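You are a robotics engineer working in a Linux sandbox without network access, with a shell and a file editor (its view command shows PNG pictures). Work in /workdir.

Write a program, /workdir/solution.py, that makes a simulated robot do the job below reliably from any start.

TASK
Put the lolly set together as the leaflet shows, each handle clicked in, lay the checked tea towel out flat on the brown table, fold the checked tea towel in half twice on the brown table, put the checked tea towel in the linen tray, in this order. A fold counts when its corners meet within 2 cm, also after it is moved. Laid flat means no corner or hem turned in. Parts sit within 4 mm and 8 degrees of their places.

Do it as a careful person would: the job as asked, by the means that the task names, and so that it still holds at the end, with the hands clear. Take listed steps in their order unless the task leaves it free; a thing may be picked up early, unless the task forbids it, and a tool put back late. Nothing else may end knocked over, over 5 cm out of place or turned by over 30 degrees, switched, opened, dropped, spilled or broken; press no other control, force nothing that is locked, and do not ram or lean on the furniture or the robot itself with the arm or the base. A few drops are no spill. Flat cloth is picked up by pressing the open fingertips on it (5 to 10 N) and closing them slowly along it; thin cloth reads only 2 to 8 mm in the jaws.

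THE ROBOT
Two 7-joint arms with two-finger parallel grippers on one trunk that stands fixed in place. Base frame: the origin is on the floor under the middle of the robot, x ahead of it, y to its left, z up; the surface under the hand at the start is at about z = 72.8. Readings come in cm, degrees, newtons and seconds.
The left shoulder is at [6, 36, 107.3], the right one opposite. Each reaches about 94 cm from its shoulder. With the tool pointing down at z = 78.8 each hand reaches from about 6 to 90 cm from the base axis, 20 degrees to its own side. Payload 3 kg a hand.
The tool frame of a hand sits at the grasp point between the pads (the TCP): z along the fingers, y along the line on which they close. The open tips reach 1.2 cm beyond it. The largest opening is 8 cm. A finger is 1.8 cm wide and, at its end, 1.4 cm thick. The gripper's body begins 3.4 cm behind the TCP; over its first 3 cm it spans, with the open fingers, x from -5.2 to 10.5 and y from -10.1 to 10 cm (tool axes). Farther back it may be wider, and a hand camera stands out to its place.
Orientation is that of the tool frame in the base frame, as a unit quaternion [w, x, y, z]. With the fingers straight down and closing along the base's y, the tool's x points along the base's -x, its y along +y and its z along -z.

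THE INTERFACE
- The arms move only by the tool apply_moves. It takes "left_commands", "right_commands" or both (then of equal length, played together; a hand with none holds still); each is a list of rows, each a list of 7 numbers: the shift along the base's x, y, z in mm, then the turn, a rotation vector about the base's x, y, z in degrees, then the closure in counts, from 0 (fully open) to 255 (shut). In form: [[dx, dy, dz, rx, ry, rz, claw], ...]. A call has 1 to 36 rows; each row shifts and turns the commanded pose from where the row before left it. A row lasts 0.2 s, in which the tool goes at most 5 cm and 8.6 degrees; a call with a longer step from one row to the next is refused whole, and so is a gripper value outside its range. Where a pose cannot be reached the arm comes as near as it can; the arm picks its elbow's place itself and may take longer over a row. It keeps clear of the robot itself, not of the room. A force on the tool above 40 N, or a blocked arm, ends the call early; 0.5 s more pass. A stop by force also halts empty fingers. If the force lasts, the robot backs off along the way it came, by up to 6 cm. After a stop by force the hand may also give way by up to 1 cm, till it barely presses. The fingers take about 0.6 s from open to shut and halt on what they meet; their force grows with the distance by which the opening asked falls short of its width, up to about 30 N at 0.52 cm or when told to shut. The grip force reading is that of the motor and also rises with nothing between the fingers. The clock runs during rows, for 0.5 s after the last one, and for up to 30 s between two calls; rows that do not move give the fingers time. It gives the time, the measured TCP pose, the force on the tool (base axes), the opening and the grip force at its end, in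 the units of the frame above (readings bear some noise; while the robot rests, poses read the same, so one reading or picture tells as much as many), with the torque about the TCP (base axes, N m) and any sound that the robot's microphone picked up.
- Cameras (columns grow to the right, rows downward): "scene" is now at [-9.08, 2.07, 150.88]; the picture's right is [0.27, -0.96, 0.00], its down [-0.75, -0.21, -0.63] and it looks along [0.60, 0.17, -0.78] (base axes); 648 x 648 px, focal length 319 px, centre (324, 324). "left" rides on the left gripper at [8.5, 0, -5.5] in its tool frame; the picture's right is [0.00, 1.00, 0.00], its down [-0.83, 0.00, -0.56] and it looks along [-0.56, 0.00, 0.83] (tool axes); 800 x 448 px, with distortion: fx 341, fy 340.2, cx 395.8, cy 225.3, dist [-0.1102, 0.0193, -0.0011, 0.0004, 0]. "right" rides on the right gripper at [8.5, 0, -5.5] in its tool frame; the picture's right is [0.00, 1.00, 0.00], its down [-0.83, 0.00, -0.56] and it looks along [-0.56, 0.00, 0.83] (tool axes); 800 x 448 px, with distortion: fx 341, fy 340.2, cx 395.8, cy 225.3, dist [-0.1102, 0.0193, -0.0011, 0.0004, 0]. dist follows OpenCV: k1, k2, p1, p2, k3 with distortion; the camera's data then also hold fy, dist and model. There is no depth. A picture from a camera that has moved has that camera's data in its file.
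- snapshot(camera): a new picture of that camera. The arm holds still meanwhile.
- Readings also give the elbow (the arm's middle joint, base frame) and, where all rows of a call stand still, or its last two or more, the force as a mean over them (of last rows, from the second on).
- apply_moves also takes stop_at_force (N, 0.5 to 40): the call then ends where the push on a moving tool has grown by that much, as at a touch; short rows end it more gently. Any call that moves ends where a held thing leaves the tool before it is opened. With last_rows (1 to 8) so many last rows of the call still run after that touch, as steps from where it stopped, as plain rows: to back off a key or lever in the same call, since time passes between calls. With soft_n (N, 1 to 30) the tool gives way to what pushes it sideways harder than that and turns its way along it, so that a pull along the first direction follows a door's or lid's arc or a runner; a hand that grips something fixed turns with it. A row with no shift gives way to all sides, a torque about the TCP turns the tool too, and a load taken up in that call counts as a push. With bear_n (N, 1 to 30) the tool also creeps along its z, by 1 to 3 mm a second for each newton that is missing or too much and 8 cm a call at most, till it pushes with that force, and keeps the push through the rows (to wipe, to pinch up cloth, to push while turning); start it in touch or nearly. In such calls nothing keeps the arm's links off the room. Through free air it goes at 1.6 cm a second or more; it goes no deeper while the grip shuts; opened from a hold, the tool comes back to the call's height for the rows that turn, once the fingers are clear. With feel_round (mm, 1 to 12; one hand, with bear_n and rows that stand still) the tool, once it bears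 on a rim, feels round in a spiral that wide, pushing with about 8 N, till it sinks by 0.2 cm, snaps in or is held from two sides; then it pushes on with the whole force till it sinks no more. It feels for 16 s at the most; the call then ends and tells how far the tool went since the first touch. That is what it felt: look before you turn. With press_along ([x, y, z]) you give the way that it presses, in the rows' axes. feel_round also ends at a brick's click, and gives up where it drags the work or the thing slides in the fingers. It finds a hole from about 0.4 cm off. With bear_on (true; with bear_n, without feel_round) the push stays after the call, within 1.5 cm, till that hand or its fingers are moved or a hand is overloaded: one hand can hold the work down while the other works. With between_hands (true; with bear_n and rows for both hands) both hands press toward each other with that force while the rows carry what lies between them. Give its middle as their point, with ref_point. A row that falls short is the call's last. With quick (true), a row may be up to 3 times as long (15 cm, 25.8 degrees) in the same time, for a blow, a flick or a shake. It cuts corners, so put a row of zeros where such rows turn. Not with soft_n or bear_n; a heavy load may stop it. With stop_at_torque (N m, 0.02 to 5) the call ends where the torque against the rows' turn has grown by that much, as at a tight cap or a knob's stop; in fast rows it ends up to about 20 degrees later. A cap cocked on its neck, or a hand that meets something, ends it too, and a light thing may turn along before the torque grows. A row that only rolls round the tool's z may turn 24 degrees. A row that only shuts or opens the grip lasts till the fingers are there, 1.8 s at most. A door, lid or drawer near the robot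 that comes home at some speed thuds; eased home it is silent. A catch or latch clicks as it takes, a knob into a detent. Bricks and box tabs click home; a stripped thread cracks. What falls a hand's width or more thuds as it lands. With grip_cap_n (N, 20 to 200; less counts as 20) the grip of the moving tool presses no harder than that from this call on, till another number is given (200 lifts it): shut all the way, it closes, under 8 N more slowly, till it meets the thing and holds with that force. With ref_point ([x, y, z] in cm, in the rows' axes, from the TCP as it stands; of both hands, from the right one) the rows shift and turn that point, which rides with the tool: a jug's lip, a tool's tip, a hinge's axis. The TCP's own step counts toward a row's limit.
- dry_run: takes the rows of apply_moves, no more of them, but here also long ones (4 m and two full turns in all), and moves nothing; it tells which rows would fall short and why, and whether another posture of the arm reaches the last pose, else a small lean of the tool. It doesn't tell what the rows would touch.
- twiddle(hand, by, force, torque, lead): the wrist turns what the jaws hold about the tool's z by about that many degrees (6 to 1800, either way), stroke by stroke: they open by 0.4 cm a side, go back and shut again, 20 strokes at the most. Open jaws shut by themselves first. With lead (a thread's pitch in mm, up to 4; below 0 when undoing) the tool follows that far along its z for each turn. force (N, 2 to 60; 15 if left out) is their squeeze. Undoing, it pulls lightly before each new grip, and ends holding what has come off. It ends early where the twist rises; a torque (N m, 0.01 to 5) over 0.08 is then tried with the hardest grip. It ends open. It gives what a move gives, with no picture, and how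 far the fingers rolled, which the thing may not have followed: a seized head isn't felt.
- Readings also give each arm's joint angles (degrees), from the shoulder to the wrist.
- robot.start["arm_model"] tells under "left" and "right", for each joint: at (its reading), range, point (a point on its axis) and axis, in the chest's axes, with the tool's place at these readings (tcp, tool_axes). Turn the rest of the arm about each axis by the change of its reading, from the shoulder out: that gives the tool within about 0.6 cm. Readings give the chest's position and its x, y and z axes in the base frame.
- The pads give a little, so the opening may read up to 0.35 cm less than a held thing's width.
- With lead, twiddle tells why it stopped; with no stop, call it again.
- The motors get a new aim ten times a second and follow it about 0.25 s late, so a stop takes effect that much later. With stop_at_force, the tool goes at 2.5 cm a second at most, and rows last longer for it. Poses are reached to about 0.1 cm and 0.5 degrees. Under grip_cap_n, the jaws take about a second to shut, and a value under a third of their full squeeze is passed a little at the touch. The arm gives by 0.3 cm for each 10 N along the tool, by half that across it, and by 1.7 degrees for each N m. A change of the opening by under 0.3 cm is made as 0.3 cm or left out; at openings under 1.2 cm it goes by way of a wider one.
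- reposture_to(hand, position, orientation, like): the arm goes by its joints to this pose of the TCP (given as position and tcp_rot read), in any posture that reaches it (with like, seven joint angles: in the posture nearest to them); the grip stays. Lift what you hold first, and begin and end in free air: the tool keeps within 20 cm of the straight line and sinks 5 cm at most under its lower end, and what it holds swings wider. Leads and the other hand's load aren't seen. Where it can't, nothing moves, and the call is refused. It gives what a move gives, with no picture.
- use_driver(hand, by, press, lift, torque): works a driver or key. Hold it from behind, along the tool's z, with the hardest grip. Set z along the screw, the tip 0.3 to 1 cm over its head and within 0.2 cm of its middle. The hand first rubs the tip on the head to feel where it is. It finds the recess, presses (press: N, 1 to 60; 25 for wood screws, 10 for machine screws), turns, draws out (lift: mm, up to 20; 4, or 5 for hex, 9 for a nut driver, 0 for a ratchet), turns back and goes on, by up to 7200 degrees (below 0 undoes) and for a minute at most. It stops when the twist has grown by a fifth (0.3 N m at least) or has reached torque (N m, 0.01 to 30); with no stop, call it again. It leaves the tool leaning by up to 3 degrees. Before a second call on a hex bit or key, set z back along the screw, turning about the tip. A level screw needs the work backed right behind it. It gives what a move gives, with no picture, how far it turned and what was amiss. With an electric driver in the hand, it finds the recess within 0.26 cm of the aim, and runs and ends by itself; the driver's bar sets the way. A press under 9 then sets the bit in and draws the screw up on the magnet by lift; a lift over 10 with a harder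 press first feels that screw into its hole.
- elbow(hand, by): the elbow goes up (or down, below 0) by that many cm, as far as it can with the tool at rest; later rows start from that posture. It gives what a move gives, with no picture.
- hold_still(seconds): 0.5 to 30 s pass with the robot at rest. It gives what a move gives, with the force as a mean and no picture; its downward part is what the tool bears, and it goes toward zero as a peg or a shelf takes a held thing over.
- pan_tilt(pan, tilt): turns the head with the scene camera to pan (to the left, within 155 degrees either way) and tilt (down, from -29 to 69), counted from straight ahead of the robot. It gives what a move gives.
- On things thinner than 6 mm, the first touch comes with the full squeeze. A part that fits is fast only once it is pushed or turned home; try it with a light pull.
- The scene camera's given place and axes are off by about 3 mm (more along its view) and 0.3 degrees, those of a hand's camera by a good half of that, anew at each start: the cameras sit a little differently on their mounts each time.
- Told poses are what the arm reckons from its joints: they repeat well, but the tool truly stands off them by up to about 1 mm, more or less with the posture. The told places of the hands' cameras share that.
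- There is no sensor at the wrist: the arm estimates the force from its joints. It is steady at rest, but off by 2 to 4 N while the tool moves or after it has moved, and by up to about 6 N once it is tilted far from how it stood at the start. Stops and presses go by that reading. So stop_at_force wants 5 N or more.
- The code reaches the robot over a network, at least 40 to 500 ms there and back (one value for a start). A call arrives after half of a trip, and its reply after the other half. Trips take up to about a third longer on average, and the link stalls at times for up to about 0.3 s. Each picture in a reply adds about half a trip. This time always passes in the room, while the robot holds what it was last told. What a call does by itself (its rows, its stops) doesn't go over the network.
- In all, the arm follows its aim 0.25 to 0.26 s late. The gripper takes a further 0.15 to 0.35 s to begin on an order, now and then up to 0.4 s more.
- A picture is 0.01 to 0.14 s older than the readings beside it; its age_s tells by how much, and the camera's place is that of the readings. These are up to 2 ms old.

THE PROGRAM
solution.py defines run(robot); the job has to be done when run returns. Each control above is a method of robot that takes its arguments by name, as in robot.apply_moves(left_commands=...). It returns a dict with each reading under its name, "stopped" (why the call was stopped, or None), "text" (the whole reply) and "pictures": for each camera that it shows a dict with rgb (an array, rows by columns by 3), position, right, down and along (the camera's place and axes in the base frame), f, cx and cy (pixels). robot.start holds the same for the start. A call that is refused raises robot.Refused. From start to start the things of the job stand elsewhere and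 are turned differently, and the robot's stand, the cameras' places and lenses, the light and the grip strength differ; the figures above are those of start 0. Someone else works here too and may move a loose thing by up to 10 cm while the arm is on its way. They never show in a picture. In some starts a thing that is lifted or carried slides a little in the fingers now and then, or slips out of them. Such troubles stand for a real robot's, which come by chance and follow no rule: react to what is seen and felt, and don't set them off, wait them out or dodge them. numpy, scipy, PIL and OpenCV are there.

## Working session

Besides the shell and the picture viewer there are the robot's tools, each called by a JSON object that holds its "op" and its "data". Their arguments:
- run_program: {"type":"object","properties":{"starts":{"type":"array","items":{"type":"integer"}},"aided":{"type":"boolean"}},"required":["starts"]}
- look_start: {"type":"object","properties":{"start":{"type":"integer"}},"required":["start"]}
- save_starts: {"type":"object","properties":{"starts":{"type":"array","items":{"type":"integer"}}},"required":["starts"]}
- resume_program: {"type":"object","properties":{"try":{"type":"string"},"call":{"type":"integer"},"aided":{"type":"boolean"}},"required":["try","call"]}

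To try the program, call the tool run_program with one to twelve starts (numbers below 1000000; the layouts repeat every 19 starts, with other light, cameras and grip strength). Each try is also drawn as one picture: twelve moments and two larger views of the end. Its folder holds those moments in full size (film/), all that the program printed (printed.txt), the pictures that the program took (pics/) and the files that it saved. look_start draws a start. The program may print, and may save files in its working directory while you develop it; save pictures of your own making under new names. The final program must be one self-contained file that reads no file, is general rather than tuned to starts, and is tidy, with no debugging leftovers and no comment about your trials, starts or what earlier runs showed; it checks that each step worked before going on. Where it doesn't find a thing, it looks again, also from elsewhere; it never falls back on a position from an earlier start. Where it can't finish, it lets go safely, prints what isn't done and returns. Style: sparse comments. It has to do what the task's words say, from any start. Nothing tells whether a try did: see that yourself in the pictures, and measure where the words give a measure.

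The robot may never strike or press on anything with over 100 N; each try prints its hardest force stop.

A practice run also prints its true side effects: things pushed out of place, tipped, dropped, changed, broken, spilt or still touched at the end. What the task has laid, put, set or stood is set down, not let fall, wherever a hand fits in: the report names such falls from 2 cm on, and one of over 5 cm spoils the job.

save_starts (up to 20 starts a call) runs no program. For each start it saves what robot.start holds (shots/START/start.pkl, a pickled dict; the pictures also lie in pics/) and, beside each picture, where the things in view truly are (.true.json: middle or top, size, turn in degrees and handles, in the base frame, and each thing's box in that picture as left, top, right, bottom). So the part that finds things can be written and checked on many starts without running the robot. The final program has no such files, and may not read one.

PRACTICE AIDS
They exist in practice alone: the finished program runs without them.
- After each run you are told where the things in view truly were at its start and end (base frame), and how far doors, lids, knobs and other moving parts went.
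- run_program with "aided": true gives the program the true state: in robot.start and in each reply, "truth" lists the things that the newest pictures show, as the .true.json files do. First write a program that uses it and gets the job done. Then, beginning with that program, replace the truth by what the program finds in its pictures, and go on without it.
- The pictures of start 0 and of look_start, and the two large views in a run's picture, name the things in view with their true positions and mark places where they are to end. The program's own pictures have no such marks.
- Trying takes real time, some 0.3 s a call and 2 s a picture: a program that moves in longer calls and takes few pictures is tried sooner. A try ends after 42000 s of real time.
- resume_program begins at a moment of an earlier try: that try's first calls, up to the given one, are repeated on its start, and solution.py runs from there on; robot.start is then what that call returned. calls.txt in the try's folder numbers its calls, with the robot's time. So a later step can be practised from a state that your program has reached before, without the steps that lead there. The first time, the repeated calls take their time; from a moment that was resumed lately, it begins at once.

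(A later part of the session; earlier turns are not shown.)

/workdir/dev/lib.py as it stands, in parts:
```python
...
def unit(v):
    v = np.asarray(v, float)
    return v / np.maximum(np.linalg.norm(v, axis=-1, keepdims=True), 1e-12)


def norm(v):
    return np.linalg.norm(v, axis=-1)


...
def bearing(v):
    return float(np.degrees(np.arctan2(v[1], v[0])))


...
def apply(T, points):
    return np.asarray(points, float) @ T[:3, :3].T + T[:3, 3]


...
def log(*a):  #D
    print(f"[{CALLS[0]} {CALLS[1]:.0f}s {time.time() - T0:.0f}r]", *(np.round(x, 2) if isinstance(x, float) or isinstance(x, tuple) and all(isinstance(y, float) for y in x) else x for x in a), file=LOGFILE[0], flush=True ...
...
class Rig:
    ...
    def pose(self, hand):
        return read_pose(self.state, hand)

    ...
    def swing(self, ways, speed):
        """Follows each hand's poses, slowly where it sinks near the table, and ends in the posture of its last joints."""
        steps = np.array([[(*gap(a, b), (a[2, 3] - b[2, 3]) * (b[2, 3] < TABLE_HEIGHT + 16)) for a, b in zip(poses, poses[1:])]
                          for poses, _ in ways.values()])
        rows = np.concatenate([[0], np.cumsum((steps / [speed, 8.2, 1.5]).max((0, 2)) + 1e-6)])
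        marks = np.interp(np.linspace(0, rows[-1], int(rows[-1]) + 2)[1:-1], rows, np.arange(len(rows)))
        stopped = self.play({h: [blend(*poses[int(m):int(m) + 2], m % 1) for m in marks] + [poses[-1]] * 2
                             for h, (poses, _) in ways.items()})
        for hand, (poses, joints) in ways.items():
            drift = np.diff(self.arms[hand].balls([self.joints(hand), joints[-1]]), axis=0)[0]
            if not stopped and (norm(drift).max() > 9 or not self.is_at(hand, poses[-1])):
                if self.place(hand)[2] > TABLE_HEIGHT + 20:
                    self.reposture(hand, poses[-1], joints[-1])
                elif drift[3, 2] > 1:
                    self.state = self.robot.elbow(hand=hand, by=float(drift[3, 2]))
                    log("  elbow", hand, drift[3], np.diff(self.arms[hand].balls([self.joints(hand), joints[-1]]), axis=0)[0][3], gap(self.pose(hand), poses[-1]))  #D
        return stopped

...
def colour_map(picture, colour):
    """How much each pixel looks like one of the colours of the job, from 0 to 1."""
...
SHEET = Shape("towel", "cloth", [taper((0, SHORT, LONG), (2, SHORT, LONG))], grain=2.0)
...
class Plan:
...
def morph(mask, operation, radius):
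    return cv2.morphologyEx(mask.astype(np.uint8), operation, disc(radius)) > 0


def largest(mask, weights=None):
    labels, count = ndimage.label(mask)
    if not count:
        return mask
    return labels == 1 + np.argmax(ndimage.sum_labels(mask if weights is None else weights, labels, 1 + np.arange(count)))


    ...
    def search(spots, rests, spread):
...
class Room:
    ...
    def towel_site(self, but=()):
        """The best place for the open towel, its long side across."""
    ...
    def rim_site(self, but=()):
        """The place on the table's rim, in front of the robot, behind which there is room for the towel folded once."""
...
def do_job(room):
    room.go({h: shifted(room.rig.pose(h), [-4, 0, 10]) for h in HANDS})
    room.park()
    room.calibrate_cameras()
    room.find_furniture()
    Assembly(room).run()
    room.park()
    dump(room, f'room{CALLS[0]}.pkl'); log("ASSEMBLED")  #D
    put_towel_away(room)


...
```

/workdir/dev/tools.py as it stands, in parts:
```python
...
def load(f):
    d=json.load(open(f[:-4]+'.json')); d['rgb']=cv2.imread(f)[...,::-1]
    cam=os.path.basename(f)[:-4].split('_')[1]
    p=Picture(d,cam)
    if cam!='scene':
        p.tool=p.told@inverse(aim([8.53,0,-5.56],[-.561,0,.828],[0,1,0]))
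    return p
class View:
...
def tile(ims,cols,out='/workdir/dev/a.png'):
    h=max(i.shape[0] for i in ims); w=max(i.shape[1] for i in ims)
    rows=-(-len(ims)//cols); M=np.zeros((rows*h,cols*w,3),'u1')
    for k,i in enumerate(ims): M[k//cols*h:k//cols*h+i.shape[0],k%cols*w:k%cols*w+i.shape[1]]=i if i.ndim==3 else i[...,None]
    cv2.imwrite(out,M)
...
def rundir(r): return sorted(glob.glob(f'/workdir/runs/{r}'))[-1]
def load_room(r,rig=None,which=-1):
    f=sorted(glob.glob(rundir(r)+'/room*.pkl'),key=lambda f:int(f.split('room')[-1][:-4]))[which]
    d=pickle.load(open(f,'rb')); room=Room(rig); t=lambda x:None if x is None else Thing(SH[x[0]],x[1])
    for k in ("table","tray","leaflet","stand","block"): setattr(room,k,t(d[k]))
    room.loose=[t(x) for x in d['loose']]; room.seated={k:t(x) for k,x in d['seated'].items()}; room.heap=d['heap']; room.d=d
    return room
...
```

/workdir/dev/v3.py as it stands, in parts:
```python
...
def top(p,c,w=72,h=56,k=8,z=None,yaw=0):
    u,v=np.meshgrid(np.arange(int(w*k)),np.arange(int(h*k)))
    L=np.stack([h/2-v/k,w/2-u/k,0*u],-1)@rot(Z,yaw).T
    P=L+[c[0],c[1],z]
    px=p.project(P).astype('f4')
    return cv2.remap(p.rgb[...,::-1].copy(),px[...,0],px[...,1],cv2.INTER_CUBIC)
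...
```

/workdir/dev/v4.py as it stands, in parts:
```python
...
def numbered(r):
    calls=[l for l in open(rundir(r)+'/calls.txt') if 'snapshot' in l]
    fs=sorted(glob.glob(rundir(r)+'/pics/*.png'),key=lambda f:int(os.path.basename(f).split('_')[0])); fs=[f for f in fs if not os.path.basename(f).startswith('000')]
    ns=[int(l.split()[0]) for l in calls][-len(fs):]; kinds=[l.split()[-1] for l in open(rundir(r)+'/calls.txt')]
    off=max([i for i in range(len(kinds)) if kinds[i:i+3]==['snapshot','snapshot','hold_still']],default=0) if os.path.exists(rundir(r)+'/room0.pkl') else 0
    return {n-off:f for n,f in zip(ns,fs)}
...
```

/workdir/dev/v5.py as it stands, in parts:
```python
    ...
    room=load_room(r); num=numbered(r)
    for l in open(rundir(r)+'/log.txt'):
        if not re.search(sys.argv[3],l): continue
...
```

```bash
cd /workdir && cat > dev/sm.py <<'EOF'
# sm.py run-prefix [starts]: one compact line per event
import sys,re,glob
for d in sorted(glob.glob(f'/workdir/runs/{sys.argv[1]}_start*')):
    if sys.argv[2:] and d.split('start')[1] not in sys.argv[2:]: continue
    out=[]; on=False
    for l in open(d+'/log.txt'):
        m=re.match(r'\[(\d+) \S+ (\d+)r\]\s+(.*)',l)
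        if not m: continue
        n,t,s=m.groups(); w=s.split()
        r1=lambda x:' '.join('%.1f'%float(v) for v in re.findall(r'-?\d+\.?\d*',x))
        if w[0]=='ASSEMBLED' or w[0]=='felt': on=True
        if not on: continue
        if w[0]=='hang': out.append('h%.0f'%float(w[1]))
        elif w[0]=='stretch': out.append('s%.0f'%float(w[2]))
        elif w[0]=='taut': out.append('t%.1f/%s'%(float(w[1]),r1(s).split()[-1]))
        elif w[0]=='SHEET': out.append(f'\n  c{n} SHEET {w[1]}')
        elif w[0]=='FLAWS': out.append('['+r1(s)+']')
        elif w[0]=='IRON': out.append('IRON'+w[1])
        elif w[0]=='pinch' and w[2]=='right': out.append('p('+r1(s[s.rindex('['):])+')')
        elif w[0] in('MISSED','SPIKE','NO','WIPE','reposture'): out.append(w[0])
        elif w[0]=='DOWN': out.append('D('+r1(s.split(']')[0])+')')
        elif w[0]=='TROUBLE': out.append(f'\n  c{n} !'+re.split(r' -?\d',s[8:])[0][:50]+'\n   ')
        elif w[0] in('FOLD1','FOLD2','PACKET','TRAY'): out.append(f'c{n} '+w[0]+' '+' '.join(re.findall(r'\d\d:[\d.]+|max [\d.]+',s)))
    print(d.split('_')[-1],*out)
EOF
python3 dev/sm.py 111
```

```text
start17 h54 s57 t42.7/4.9 
  c422 SHEET 0.91 [2.0 2.7 5.6 5.6] IRON1 p(0.3 0.0) MISSED 
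  c444 SHEET 0.91 [3.4 3.4 5.4 5.4] IRON1 p(0.3 0.4) t38.6/0.4 
  c469 !the towel is not in the right hand
    h61 
  c493 !a corner of the towel is not where it should be
   
start22 h61 
  c327 !the left camera cannot be brought over the towel
    h47 s57 SPIKE t49.0/0.6 
  c394 SHEET 0.71 [0.9 1.4 2.3 2.3] IRON1 p(0.3 0.3) t38.7/0.2 D(0.2 0.1) 
  c424 SHEET 1.00 [0.2 0.6 0.6 0.1] p(0.3 0.2) c452 FOLD1 03:2.0 12:1.7 c491 PACKET max 3.3 
  c492 !the second fold is askew
    c494 TRAY max 3.3 h61 
  c510 !the left camera cannot be brought over the towel
    h61 
  c532 !the right camera cannot be brought over the towel
   
start24 h50 s57 t48.8/3.9 
  c417 SHEET 0.93 [0.9 1.4 3.1 3.1] IRON1 p(0.3 0.3) t38.6/-0.2 D(0.2 0.2) 
  c446 SHEET 0.98 [0.1 0.4 0.2 0.2] p(0.2 0.2) c474 FOLD1 03:0.7 12:0.7 
  c489 !a hand did not get to its goal
    c493 TRAY 03:0.7 12:1.0 h38 h40 h61 s46 h61 s57 t49.0/1.2 
  c616 SHEET 0.79 [1.4 1.4 1.4 1.4] IRON1 p(0.3 0.3) t38.7/0.9 D(0.3 0.2) 
  c646 SHEET 0.98 [0.1 0.5 0.2 0.5]
start25 h41 h52 s57 t48.8/2.9 
  c411 SHEET 0.91 [1.4 1.4 1.5 1.4] IRON1 p(0.4 0.4) t38.6/0.6 D(0.3 0.3) 
  c442 SHEET 0.97 [1.4 1.4 1.4 1.4] IRON-1 p(0.2 0.2) t38.6/0.9 D(0.2 0.2) 
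  c471 SHEET 0.96 [1.4 1.4 1.4 1.4] IRON1 p(0.8 0.5) t38.6/0.5 D(0.4 0.3) 
  c502 SHEET 0.96 [1.4 1.4 1.4 1.4] IRON-1 p(0.2 0.3) t38.6/-0.4 D(0.1 0.2) 
  c532 SHEET 0.95 [1.4 1.4 1.4 1.4] IRON1 p(0.6 0.3) t38.6/1.2 D(0.3 0.4) 
  c563 SHEET 0.96 [1.4 1.4 1.4 1.4] IRON-1 p(0.2 0.2) t38.7/0.3 D(0.2 0.2) 
  c593 SHEET 0.96 [1.3 1.4 1.4 1.3] 
  c600 !the towel does not come to lie flat
    SPIKE h58 s57 t49.0/0.6 
  c661 SHEET 0.92 [1.4 1.4 2.2 2.2] IRON1 p(0.4 0.4) t38.6/0.9 D(0.4 0.4) 
  c691 SHEET 0.97 [1.4 1.4 1.4 1.4] IRON-1 p(0.2 0.2) t38.5/0.4 D(0.2 0.2) 
  c721 SHEET 0.96 [1.4 1.4 1.4 1.4] IRON1 p(0.4 0.6) t38.6/1.0
start31 h39 h58 s57 SPIKE t49.1/1.0 
  c412 SHEET 0.96 [0.2 1.4 2.5 2.5] IRON1 p(0.0 0.3) MISSED 
  c433 SHEET 1.00 [0.4 1.4 1.4 0.3] IRON-1 p(0.3 0.3) t38.6/1.6 D(0.3 0.2) 
  c464 SHEET 1.02 [0.4 0.5 0.4 0.4] p(0.3 0.3) c492 FOLD1 03:0.6 12:1.2 c530 PACKET max 1.6 c543 FOLD2 max 1.7 c575 PACKET max 1.7 c577 TRAY max 1.7
start32 h48 s46 h51 s54 h50 s57 
  c380 !a corner of the towel is not where it should be
    h56 s57 SPIKE t49.0/1.9 
  c447 SHEET 0.78 [1.6 1.4 2.1 2.1] IRON1 p(0.3 0.3) t38.6/0.7 D(0.3 0.2) 
  c478 SHEET 0.99 [1.3 0.6 0.6 0.9] IRON-1 p(0.3 0.3) t38.5/0.8 D(0.2 0.2) 
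  c508 SHEET 0.99 [1.4 0.3 0.3 0.7] IRON-1 p(0.3 0.3) t38.6/0.1 D(0.2 0.3) 
  c538 SHEET 0.99 [1.4 0.2 1.4 0.7] IRON1 p(0.3 0.3) t38.5/1.9 D(0.3 0.2) 
  c568 SHEET 1.00 [1.2 0.2 0.8 0.7] IRON-1 p(0.2 0.3) t38.6/0.5 D(0.2 0.2) 
  c598 SHEET 0.98 [1.3 0.7 0.7 0.7] IRON-1 p(0.3 0.3) t38.5/-0.3 D(0.2 0.3) 
  c628 SHEET 0.97 [1.6 0.5 2.5 2.5] 
  c635 !the towel does not come to lie flat
   
start33 h38 h46 s57 t41.4/5.6 
  c463 SHEET 0.79 [2.1 2.1 12.3 12.3] IRON1 p(0.3 0.2) t38.7/0.0 D(0.2 0.2) 
  c495 SHEET 0.96 [1.1 1.2 1.2 0.8] IRON-1 p(0.2 0.2) t38.6/0.8 D(0.2 0.2) 
  c525 SHEET 0.99 [0.5 0.8 1.1 1.1] IRON1 p(0.3 0.2) t38.6/0.6 D(0.2 0.2) 
  c555 SHEET 0.99 [0.7 0.6 0.8 0.7] p(0.3 0.2) c583 FOLD1 03:2.3 12:2.5 
  c584 !the first fold is askew
    c586 TRAY 03:2.3 12:2.5 h38 h54 s57 SPIKE t48.7/4.1 
  c665 SHEET 0.91 [1.4 0.6 2.0 2.0] IRON-1 p(0.3 0.3) t38.6/0.6 D(0.2 0.2) 
  c697 SHEET 0.97 [1.0 0.2 0.5 2.4] IRON1 p(0.3 0.3)
start34 h57 SPIKE s57 
  c399 !a corner of the towel is not where it should be
    h50 s57 SPIKE t49.0/0.4 
  c466 SHEET 0.98 [1.2 0.0 2.1 2.1] IRON1 p(0.2 0.2) t38.6/-0.3 D(0.2 0.3) 
  c497 SHEET 1.00 [0.5 0.7 0.5 0.5] p(0.2 0.2) c525 FOLD1 03:0.5 12:0.8 c563 PACKET max 2.0 c577 FOLD2 max 2.3 
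  c599 !a hand did not get to its goal
    c605 TRAY max 7.4 h61 
  c632 !a corner of the towel is not where it should be
    h61 
  c654 !a corner of the towel is not where it should be
   
start38
start47
start48 h41 SPIKE h54 s57 t48.9/2.4 
  c552 SHEET 0.94 [1.5 1.4 1.8 1.8] IRON1 p(0.2 0.2) t38.6/1.4 D(0.3 0.3) 
  c581 SHEET 0.98 [1.4 1.4 1.4 1.4] IRON-1 p(0.2 0.2) t38.6/1.3 D(0.4 0.2) 
  c610 SHEET 0.89 [1.4 1.4 10.8 10.8] IRON1 p(0.2 0.2) t38.6/1.0 D(0.4 0.3) 
  c640 SHEET 0.86 [7.1 7.1 6.2 6.2] IRON-1 p(0.3 0.2) t34.4/9.5 D(0.4 0.2) 
  c672 SHEET 0.88 [1.9 1.5 4.0 4.0] IRON1 p(0.8 0.2) t38.6/1.5 D(0.3 0.3) 
  c703 SHEET 0.93 [1.4 1.0 3.5 3.5] IRON1 p(0.2 0.2) t38.5/0.9 D(0.2 0.3) 
  c732 SHEET 0.95 [0.6 0.2 2.9 2.9] 
  c739 !the towel does not come to lie flat
    h52 SPIKE
start49 SPIKE h61 s57 t49.0/1.6 
  c384 SHEET 0.97 [0.3 0.5 1.8 1.8] IRON1 p(0.2 0.2) t38.5/2.0 D(0.2 0.2) 
  c414 SHEET 1.00 [0.6 1.4 1.4 0.2] IRON-1 p(0.2 0.2) t38.6/1.7 D(0.2 0.2) 
  c444 SHEET 0.99 [0.7 1.4 1.4 0.4] IRON1 p(0.2 0.0) MISSED 
  c466 SHEET 0.99 [0.1 2.2 0.5 0.4] IRON-1 p(0.3 0.2) t38.6/1.5 D(0.2 0.2) 
  c496 SHEET 0.98 [2.8 2.8 0.3 1.4] IRON-1 p(0.2 0.2) t38.7/1.1 D(0.2 0.2) 
  c526 SHEET 0.98 [1.4 1.4 1.4 1.4] IRON1 p(0.3 0.0) MISSED 
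  c548 SHEET 0.99 [0.9 2.4 0.2 0.9] 
  c555 !the towel does not come to lie flat
    h59 s57 t48.9/3.0 
  c615 SHEET 0.97 [1.1 1.9 1.2 1.2] IRON-1 p(0.3 0.3) t38.6/3.6 D(0.1 0.2) 
  c646 SHEET 0.99 [0.1 1.4 1.4 0.3] IRON1 p(0.2 0.2) t38.5/1.0 D(0.3 0.4) 
  c677 SHEET 0.95 [1.0 1.4 1.4 0.9] IRON-1 p(0.2 0.3) t38.6/0.9
```

```bash
cd /workdir/dev && python3 v4.py 5 370 SHEET 111_start25:0-5 111_start32:1-6 111_start48:0-5 111_start49:1-6; for s in 25 32 49; do grep -E "measured" ../runs/111_start$s/log.txt | sed -n 2,5p | sed -E 's/ [0-9]+s [0-9]+r//' | cut -c1-230; done; grep SHEET ../runs/111_start25/log.txt | sed -n 2,4p | cut -c1-230
```

```text
[448] measured 16.2,24.7 15.2,-27.2 -17.8,-26.2 -17.2,25.9 sides [51.89 33.01 52.02 33.43] lacks [-0.12  0.26  0.71  0.55] | -17.9,-25.4,0.6 13.8,-26.5,0.0 14.2,25.1,0.0 -17.3,25.3,0.0 0.94 tcp
[477] measured 13.8,25.1 13.1,-26.7 -19.6,-26.5 -20.2,25.1 sides [51.81 32.7  51.58 33.96] lacks [-0.12  0.42 -0.21  0.71] | -19.6,-26.9,0.4 11.3,-25.6,0.0 11.7,25.5,0.0 -20.1,24.3,0.0 0.94 tcp
[508] measured 15.3,23.9 16.3,-27.1 -17.6,-27.5 -17.5,24.3 sides [50.97 33.85 51.73 32.8 ] lacks [-0.9   0.37  0.23  0.76] | -17.3,-27.4,0.3 14.5,-26.3,0.0 14.7,24.2,0.0 -17.3,23.6,0.0 0.93 tcp
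[538] measured 13.5,25.6 14.0,-25.7 -19.2,-26.4 -20.4,24.0 sides [51.27 33.2  50.47 33.97] lacks [-0.17  0.47 -0.25  0.83] | -19.2,-27.0,0.3 12.0,-24.6,0.0 11.7,25.6,0.0 -20.3,23.0,0.0 0.93 tcp
[484] measured 18.8,24.5 17.8,-27.6 -17.0,-25.7 -15.7,26.0 sides [52.14 34.81 51.67 34.47] lacks [ 1.3  -0.07  0.23  0.68] | 18.1,-27.1,0.5 -16.7,-25.6,0.5 -15.8,25.2,0.0 17.0,22.7,0.0 0.98 tcp
[514] measured 17.0,25.0 17.8,-26.7 -17.3,-27.0 -18.4,24.6 sides [51.72 35.13 51.54 35.34] lacks [ 1.41 -0.   -0.16  0.73] | 17.8,-26.2,0.6 -17.3,-27.4,0.4 -18.4,23.6,0.1 15.0,23.2,0.0 0.99 tcp
[544] measured 16.5,25.8 18.1,-26.0 -17.4,-26.9 -18.8,24.5 sides [51.81 35.51 51.41 35.33] lacks [1.4  0.   1.4  0.68] | 17.8,-25.8,0.6 -15.7,-26.6,0.0 -18.7,23.8,0.1 14.8,23.6,0.0 0.98 tcp
[574] measured 18.5,24.9 17.7,-26.3 -17.5,-25.7 -17.1,25.8 sides [51.24 35.19 51.52 35.6 ] lacks [ 1.25 -0.25  0.8   0.71] | 17.7,-26.5,0.5 -17.0,-25.3,0.5 -16.9,25.0,0.0 16.6,23.2,0.0 0.99 tcp
[420] measured 17.5,25.8 13.3,-26.2 -18.0,-25.6 -18.0,25.7 sides [52.15 31.35 51.31 35.59] lacks [-0.01 -0.09  0.18  0.23] | -17.8,-25.8,0.0 13.6,-22.2,0.0 17.4,26.2,0.0 -18.1,25.3,0.3 0.98 tcp
[450] measured 17.5,26.6 13.1,-25.5 -18.4,-24.6 -17.7,26.5 sides [52.32 31.55 51.09 35.17] lacks [ 0.03 -0.22  0.55  0.42] | -18.3,-24.2,0.0 13.9,-21.6,0.0 17.2,26.8,0.0 -17.6,26.0,0.1 0.99 tcp
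[472] measured 17.6,26.8 17.3,-24.9 -17.6,-25.0 -17.8,26.4 sides [51.65 34.94 51.38 35.42] lacks [-0.12  2.23  0.29  0.39] | -17.5,-24.7,0.0 14.0,-20.9,0.0 17.5,27.3,0.0 -17.6,26.0,0.1 0.99 tcp
[502] measured 15.0,26.8 17.3,-21.5 -17.5,-26.8 -19.0,24.4 sides [48.37 35.2  51.31 34.05] lacks [ 0.26 -0.11  0.26  0.67] | -17.5,-26.9,0.0 14.7,-21.8,0.0 14.9,26.8,0.0 -19.1,23.4,0.2 0.96 tcp
[442 932s 1800r] SHEET 0.97 52.3 34.5 lacks [-0.03  0.    1.05  2.28] sides [51.69 33.94 51.52 33.85] at [-1.32 -0.72] 1 | -17.9,-25.4,0.6 13.8,-26.5,0.0 14.2,25.1,0.0 -17.3,25.3,0.0 0.94 tcp
[471 1002s 1995r] SHEET 0.96 52.6 34.3 lacks [0.13 0.39 0.18 0.  ] sides [51.93 33.12 48.7  34.03] at [-3.17 -0.66] 1 | -19.6,-26.9,0.4 11.3,-25.6,0.0 11.7,25.5,0.0 -20.1,24.3,0.0 0.94 tcp
[502 1080s 2204r] SHEET 0.96 52.6 34.8 lacks [-0.84  0.    0.64  1.23] sides [50.93 33.77 51.84 33.54] at [-0.93 -1.51] 1 | -17.3,-27.4,0.3 14.5,-26.3,0.0 14.7,24.2,0.0 -17.3,23.6,0.0 0.93 tcp
```

View /workdir/dev/a.png

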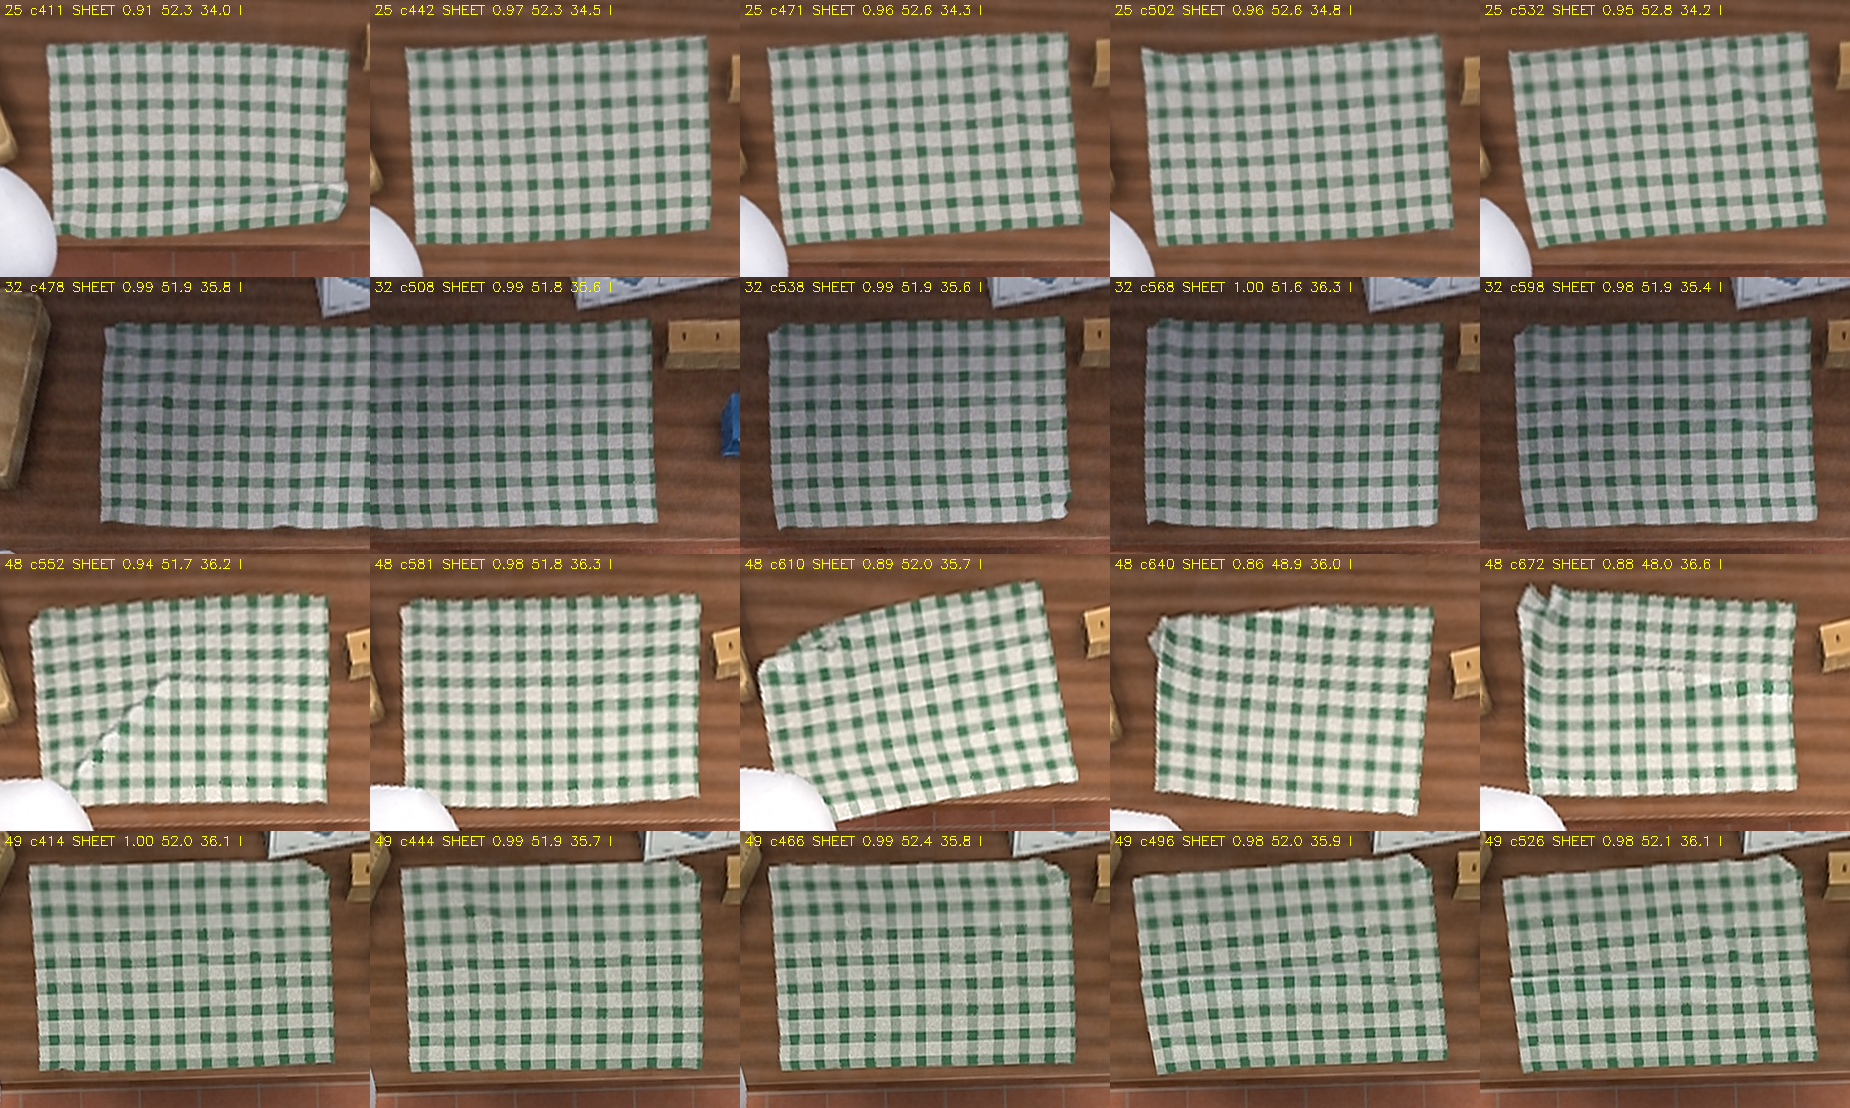

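```bash
cd /workdir/dev && for s in 25 32 49 31; do echo $s; grep -E "IRON|HUNG|DOWN" ../runs/111_start$s/log.txt | sed -n 1,6p | sed -E 's/ [0-9]+s [0-9]+r//' | cut -c1-170; done; cat v5.py | head -20; python3 - <<'EOF'
import sys; sys.argv=['x']
from v4 import *
ims=[]
for r,pat,idx in (('111_start25','EDGE|HUNG',[0,2,4]),('111_start32','HUNG',[1,2]),('111_start49','HUNG',[1,2,3])):
    num=numbered(r); L=[l for l in open(rundir(r)+'/log.txt') if re.search(pat,l)]
    for i in idx:
        n=int(L[i][1:].split()[0]); p=load(num[max(k for k in num if k<=n)])
        m=colour_map(p,'check')>.5; m=largest(morph(m,cv2.MORPH_CLOSE,5)); c=np.argwhere(m).mean(0)[::-1]
        im=View(p,(int(c[0]-110),int(c[1]-70),220,150),2.1).im; cv2.putText(im,r[9:]+' c%d'%n,(4,14),0,.5,(0,255,255)); ims.append(im)
tile(ims,4)
EOF
```

```text
25
[417] IRON 1
[430] HUNG -28.6,-24.8,8.2 -26.6,-19.2,34.0 -27.1,20.1,34.6 -28.7,25.1,9.5 0.19 tcp [-26.5  19.3  36.5] [-26.5 -19.2  36. ]
[437] DOWN [0.29 0.34] [0, 12] -17.3,-25.6,0.4 13.8,-21.0,0.0 13.8,21.2,0.0 -17.4,25.8,0.0 0.86 tcp [14.1 19.3  0.3] [ 14.1 -19.2   0.5]
[448] IRON -1
[459] HUNG 21.8,-19.6,33.6 21.2,-25.2,9.4 22.3,24.0,8.4 22.0,20.7,32.8 0.18 tcp [22.  19.3 35.4] [ 22.  -19.3  36.2]
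[466] DOWN [0.17 0.17] [35, 0] -19.7,-21.0,0.0 11.1,-25.3,0.0 11.7,26.1,0.0 -19.1,21.7,0.0 0.87 tcp [-18.1  19.4   0.7] [-18.1 -19.2   0.2]
32
[453] IRON 1
[466] HUNG -20.9,-20.2,34.2 -26.1,-24.6,6.6 -26.4,25.9,7.0 -21.8,18.5,34.9 0.21 tcp [-22.5  19.3  36. ] [-22.5 -19.3  36. ]
[473] DOWN [0.28 0.18] [0, 12] 18.2,-20.9,0.0 -16.7,-25.1,0.7 -15.9,26.4,0.0 16.5,19.1,0.0 0.93 tcp [16.4 19.2  0.3] [ 16.4 -19.2   0.4]
[484] IRON -1
[496] HUNG 26.2,-25.8,7.6 21.4,-19.4,33.4 20.1,20.0,33.5 23.8,22.0,7.4 0.21 tcp [22.  19.2 35.4] [ 22.  -19.2  35.9]
[503] DOWN [0.21 0.19] [12, 0] 16.8,-26.1,0.6 -17.5,-21.1,0.0 -17.8,21.0,0.0 15.3,23.3,0.0 0.89 tcp [-15.7  19.3   0.4] [-15.8 -19.2   0.2]
49
[390] IRON 1
[402] HUNG -25.6,-26.4,6.1 -20.9,-21.5,33.1 -20.6,19.6,34.0 -24.6,23.6,6.6 0.2 tcp [-22.   19.2  36. ] [-21.9 -19.3  36. ]
[409] DOWN [0.21 0.24] [0, 0] -17.9,-26.7,0.0 13.2,-19.3,0.0 17.2,20.9,0.0 -17.8,25.1,0.3 0.94 tcp [16.  19.   0.2] [ 15.9 -19.1   0.2]
[420] IRON -1
[432] HUNG 21.1,-19.2,33.3 20.4,-23.1,9.0 27.0,22.5,7.7 22.0,20.5,32.8 0.2 tcp [22.  19.3 35.5] [ 22.  -19.4  35.6]
[439] DOWN [0.16 0.16] [35, 0] -17.6,-21.1,0.0 13.9,-21.6,0.0 16.6,27.0,0.0 -17.4,21.5,0.0 0.91 tcp [-16.3  19.3   0.7] [-16.2 -19.3   0.2]
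31
[418] IRON 1
[439] IRON -1
[451] HUNG 20.1,-20.2,33.7 25.0,-23.4,6.2 25.4,24.1,7.5 22.1,18.4,34.0 0.2 tcp [22.  19.3 36.3] [ 22.  -19.3  35.5]
[459] DOWN [0.28 0.19] [0, 0] -18.2,-21.1,0.0 16.7,-24.9,0.2 16.9,26.5,0.2 -17.4,20.9,0.0 0.92 tcp [-16.3  19.2   0.3] [-16.3 -19.2   0.2]
# v5.py cols W pattern run..: zoom of the scene picture at the far hem
from v4 import *
ims=[]; W=int(sys.argv[2])
for r in sys.argv[4:]:
    room=load_room(r); num=numbered(r)
    for l in open(rundir(r)+'/log.txt'):
        if not re.search(sys.argv[3],l): continue
        n=int(l[1:].split()[0]); p=load(num[max(k for k in num if k<=n)])
        if p.camera!='scene': continue
        m=colour_map(p,'check')>.5; m=largest(morph(m,cv2.MORPH_CLOSE,5)); P=np.argwhere(m)[:,::-1]; c=(P.min(0)+P.max(0))/2; w=int(p.focal[0]*.6)
        im=View(p,(int(c[0]-w/2),int(c[1]-w*.3),w,int(w*.55)),W/w).im
        cv2.putText(im,r[9:]+' c%d '%n+l.split('] ',1)[1][:10],(4,14),0,.45,(0,255,255)); ims.append(im)
tile(ims,int(sys.argv[1]))
```

View /workdir/dev/a.png

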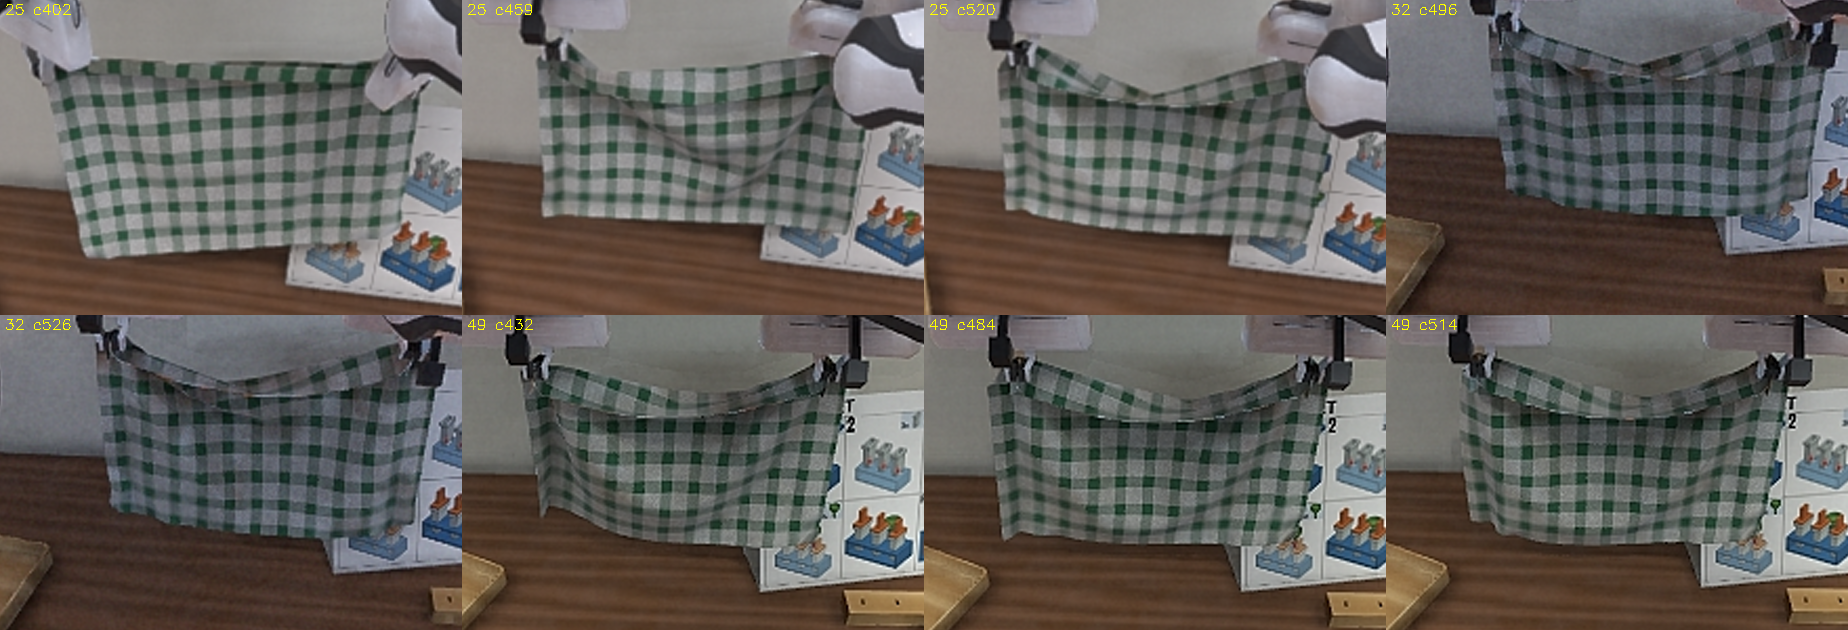

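```bash
cd /workdir/dev && grep -h EDGE ../runs/111_start*/log.txt | sed -E 's/ [0-9]+s [0-9]+r//' | cut -c1-140; cat > v7.py <<'EOF'
# v7.py cols W run:call:corner .. : close top views of true corners from the hand pictures before a "measured" line
import sys; A=sys.argv[1:]; sys.argv=['x']
from v4 import *
ims=[]; W=int(A[1])
for a in A[2:]:
    r,n,ks=a.split(':'); num=numbered(r); room=load_room(r); n=int(n)
    l=[l for l in open(rundir(r)+'/log.txt') if l.startswith(f'[{n} ') and 'measured' in l][0]
    ps=[p for p in (load(num[k]) for k in num if n-7<=k<=n) if p.camera!='scene']
    for k in ks:
        room.rim=room.rim_site(); site=room.towel_site()
        c=apply(site,[*map(float,l.split('measured ')[1].split()[int(k)].split(',')),0])
        p=min(ps,key=lambda p:norm(p.eye-c))
        im=top(p,c-3*unit(c-site[:3,3]),16,16,k=W/16,z=room.z+.2,yaw=bearing(room.table.pose[:3,0])); cv2.putText(im,f'{r[9:]} c{n} k{k}',(4,14),0,.5,(0,255,255)); ims.append(im)
tile(ims,int(A[0]))
EOF
python3 v7.py 6 300 111_start25:417:01 111_start25:448:01 111_start25:477:01 111_start32:453:0 111_start32:484:0 111_start32:514:0 111_start49:390:1 111_start49:420:1 111_start49:450:1
```

```text
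[414] EDGE 22.6,-19.1,34.0 23.0,-21.2,9.3 24.5,18.9,3.8 22.2,20.9,36.0 0.11 tcp [22.  21.1 35.9] [ 22.  -21.1  36.7]
[385] EDGE 19.2,-23.7,22.8 24.8,-21.8,32.4 21.6,24.0,38.6 24.8,16.9,8.6 0.18 tcp [22.  24.5 36.8] [ 22.  -24.5  37. ]
[409] EDGE 21.3,23.4,4.0 21.7,24.5,36.7 20.5,-25.7,38.6 28.5,-24.9,7.5 0.11 tcp [22.  24.2 36.8] [ 22.1 -24.2  35.8]
[608] EDGE 22.7,-23.7,38.4 24.1,-19.1,5.9 22.9,30.0,17.7 24.3,21.0,35.5 0.16 tcp [22.  24.5 36.7] [ 21.9 -24.5  35.9]
[402] EDGE 21.3,-25.0,36.4 25.3,-28.8,12.8 21.9,20.9,5.9 21.9,24.4,34.6 0.11 tcp [21.9 24.3 35.9] [ 22.  -24.3  36.6]
[653] EDGE 21.1,-25.0,37.3 21.8,-25.6,7.0 21.2,25.1,4.6 22.1,24.5,35.7 0.16 tcp [22.1 24.5 35.9] [ 21.9 -24.5  36.6]
[403] EDGE 21.7,-24.8,37.3 25.5,-24.7,4.2 16.8,25.4,5.8 21.7,24.8,36.8 0.19 tcp [22.  24.5 37.1] [ 22.  -24.5  35.9]
[439] EDGE 24.7,-20.8,6.7 21.3,-24.7,38.0 21.5,24.9,35.1 25.9,27.7,18.2 0.14 tcp [22.  24.5 36. ] [ 22.  -24.4  36.6]
[455] EDGE 21.9,22.5,5.4 20.4,19.5,40.0 21.1,-21.3,35.9 19.7,-23.9,5.8 0.07 tcp [22.  20.5 37.1] [ 22.  -20.3  35.9]
[657] EDGE 23.1,28.3,12.5 22.9,22.7,38.1 21.5,-24.7,36.7 24.5,-20.0,5.0 0.11 tcp [22.  24.1 37. ] [ 22.  -24.2  35.9]
[458] EDGE 20.4,-25.1,3.8 21.4,-25.0,37.3 21.3,25.3,36.3 23.6,26.0,5.2 0.12 tcp [22.  24.5 36.3] [ 22.  -24.5  35.8]
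[544] EDGE 23.0,-25.5,4.8 21.8,-24.7,36.8 20.7,25.7,36.5 21.5,23.9,5.3 0.12 tcp [21.9 24.4 35.9] [ 22.  -24.3  36.9]
[376] EDGE 21.3,-25.1,37.2 19.6,-25.8,5.3 21.4,25.2,3.6 21.2,25.1,37.1 0.12 tcp [22.  24.5 35.9] [ 22.  -24.5  36.3]
[607] EDGE 21.3,-24.9,37.4 20.4,-22.4,6.6 19.3,26.0,5.6 21.9,25.3,34.9 0.14 tcp [22.  24.3 35.9] [ 22.1 -24.3  36.2]Traceback (most recent call last):
  File "/workdir/dev/v7.py", line 10, in <module>
    room.rim=room.rim_site(); site=room.towel_site()
             ~~~~~~~~~~~~~^^
  File "/workdir/dev/lib.py", line 1241, in rim_site
    cramps = [max(29 - self.elbow_room(site), 0) for site in sites]
                       ~~~~~~~~~~~~~~~^^^^^^
  File "/workdir/dev/lib.py", line 1245, in elbow_room
    return min(self.rig.arms[h].span(apply(site, [-3, 10.5 * SIDE[h], 0])) for h in HANDS)
  File "/workdir/dev/lib.py", line 1245, in <genexpr>
    return min(self.rig.arms[h].span(apply(site, [-3, 10.5 * SIDE[h], 0])) for h in HANDS)
               ^^^^^^^^^^^^^
AttributeError: 'NoneType' object has no attribute 'arms'
```

View /workdir/dev/a.png

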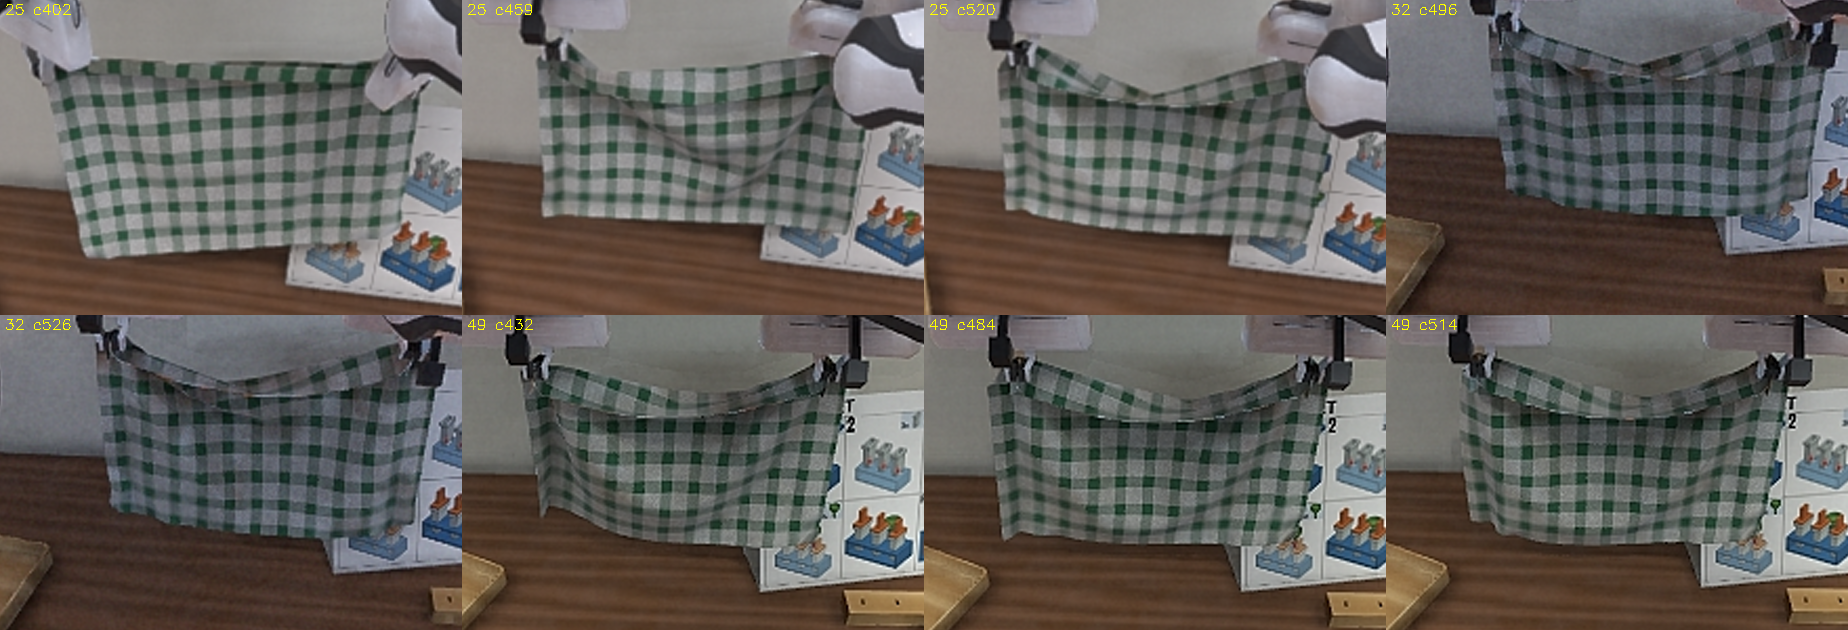

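```bash
cd /workdir/dev && sed -i 's/        room.rim=room.rim_site(); site=room.towel_site()/        room.rig=type("R",(),dict(arms={h:Arm(room.d["start"],h) for h in HANDS},mounts=room.d["mounts"])); site=room.towel_site()/' v7.py && python3 v7.py 6 300 111_start25:417:01 111_start25:448:01 111_start25:477:01 111_start32:453:0 111_start32:484:0 111_start32:514:0 111_start49:390:1 111_start49:420:1 111_start49:450:1 && cp a.png b.png && cat > v8.py <<'EOF'
# v8.py cols zoom run:call ..: scene zoom round the towel
import sys; A=sys.argv[1:]; sys.argv=['x']
from v4 import *
ims=[]
for a in A[2:]:
    r,n=a.split(':'); n=int(n); num=numbered(r); p=load(num[max(k for k in num if k<=n)])
    m=colour_map(p,'check')>.5; m=largest(morph(m,cv2.MORPH_CLOSE,5)); c=np.argwhere(m).mean(0)[::-1]
    im=View(p,(int(c[0]-100),int(c[1]-70),200,140),float(A[1])).im if p.camera=='scene' else View(p,(80,0,640,448),float(A[1])/3.2).im
    cv2.putText(im,r[9:]+' c%d'%n,(4,14),0,.5,(0,255,255)); ims.append(im)
tile(ims,int(A[0]))
EOF
python3 v8.py 4 2.25 111_start22:385 111_start24:608 111_start32:439 111_start33:657 && python3 -c "
import cv2,numpy as np
a,b=cv2.imread('a.png'),cv2.imread('b.png'); w=min(a.shape[1],b.shape[1]); cv2.imwrite('a.png',np.vstack([b[:,:w],a[:,:w]]))"
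```

```text
(no output)
```

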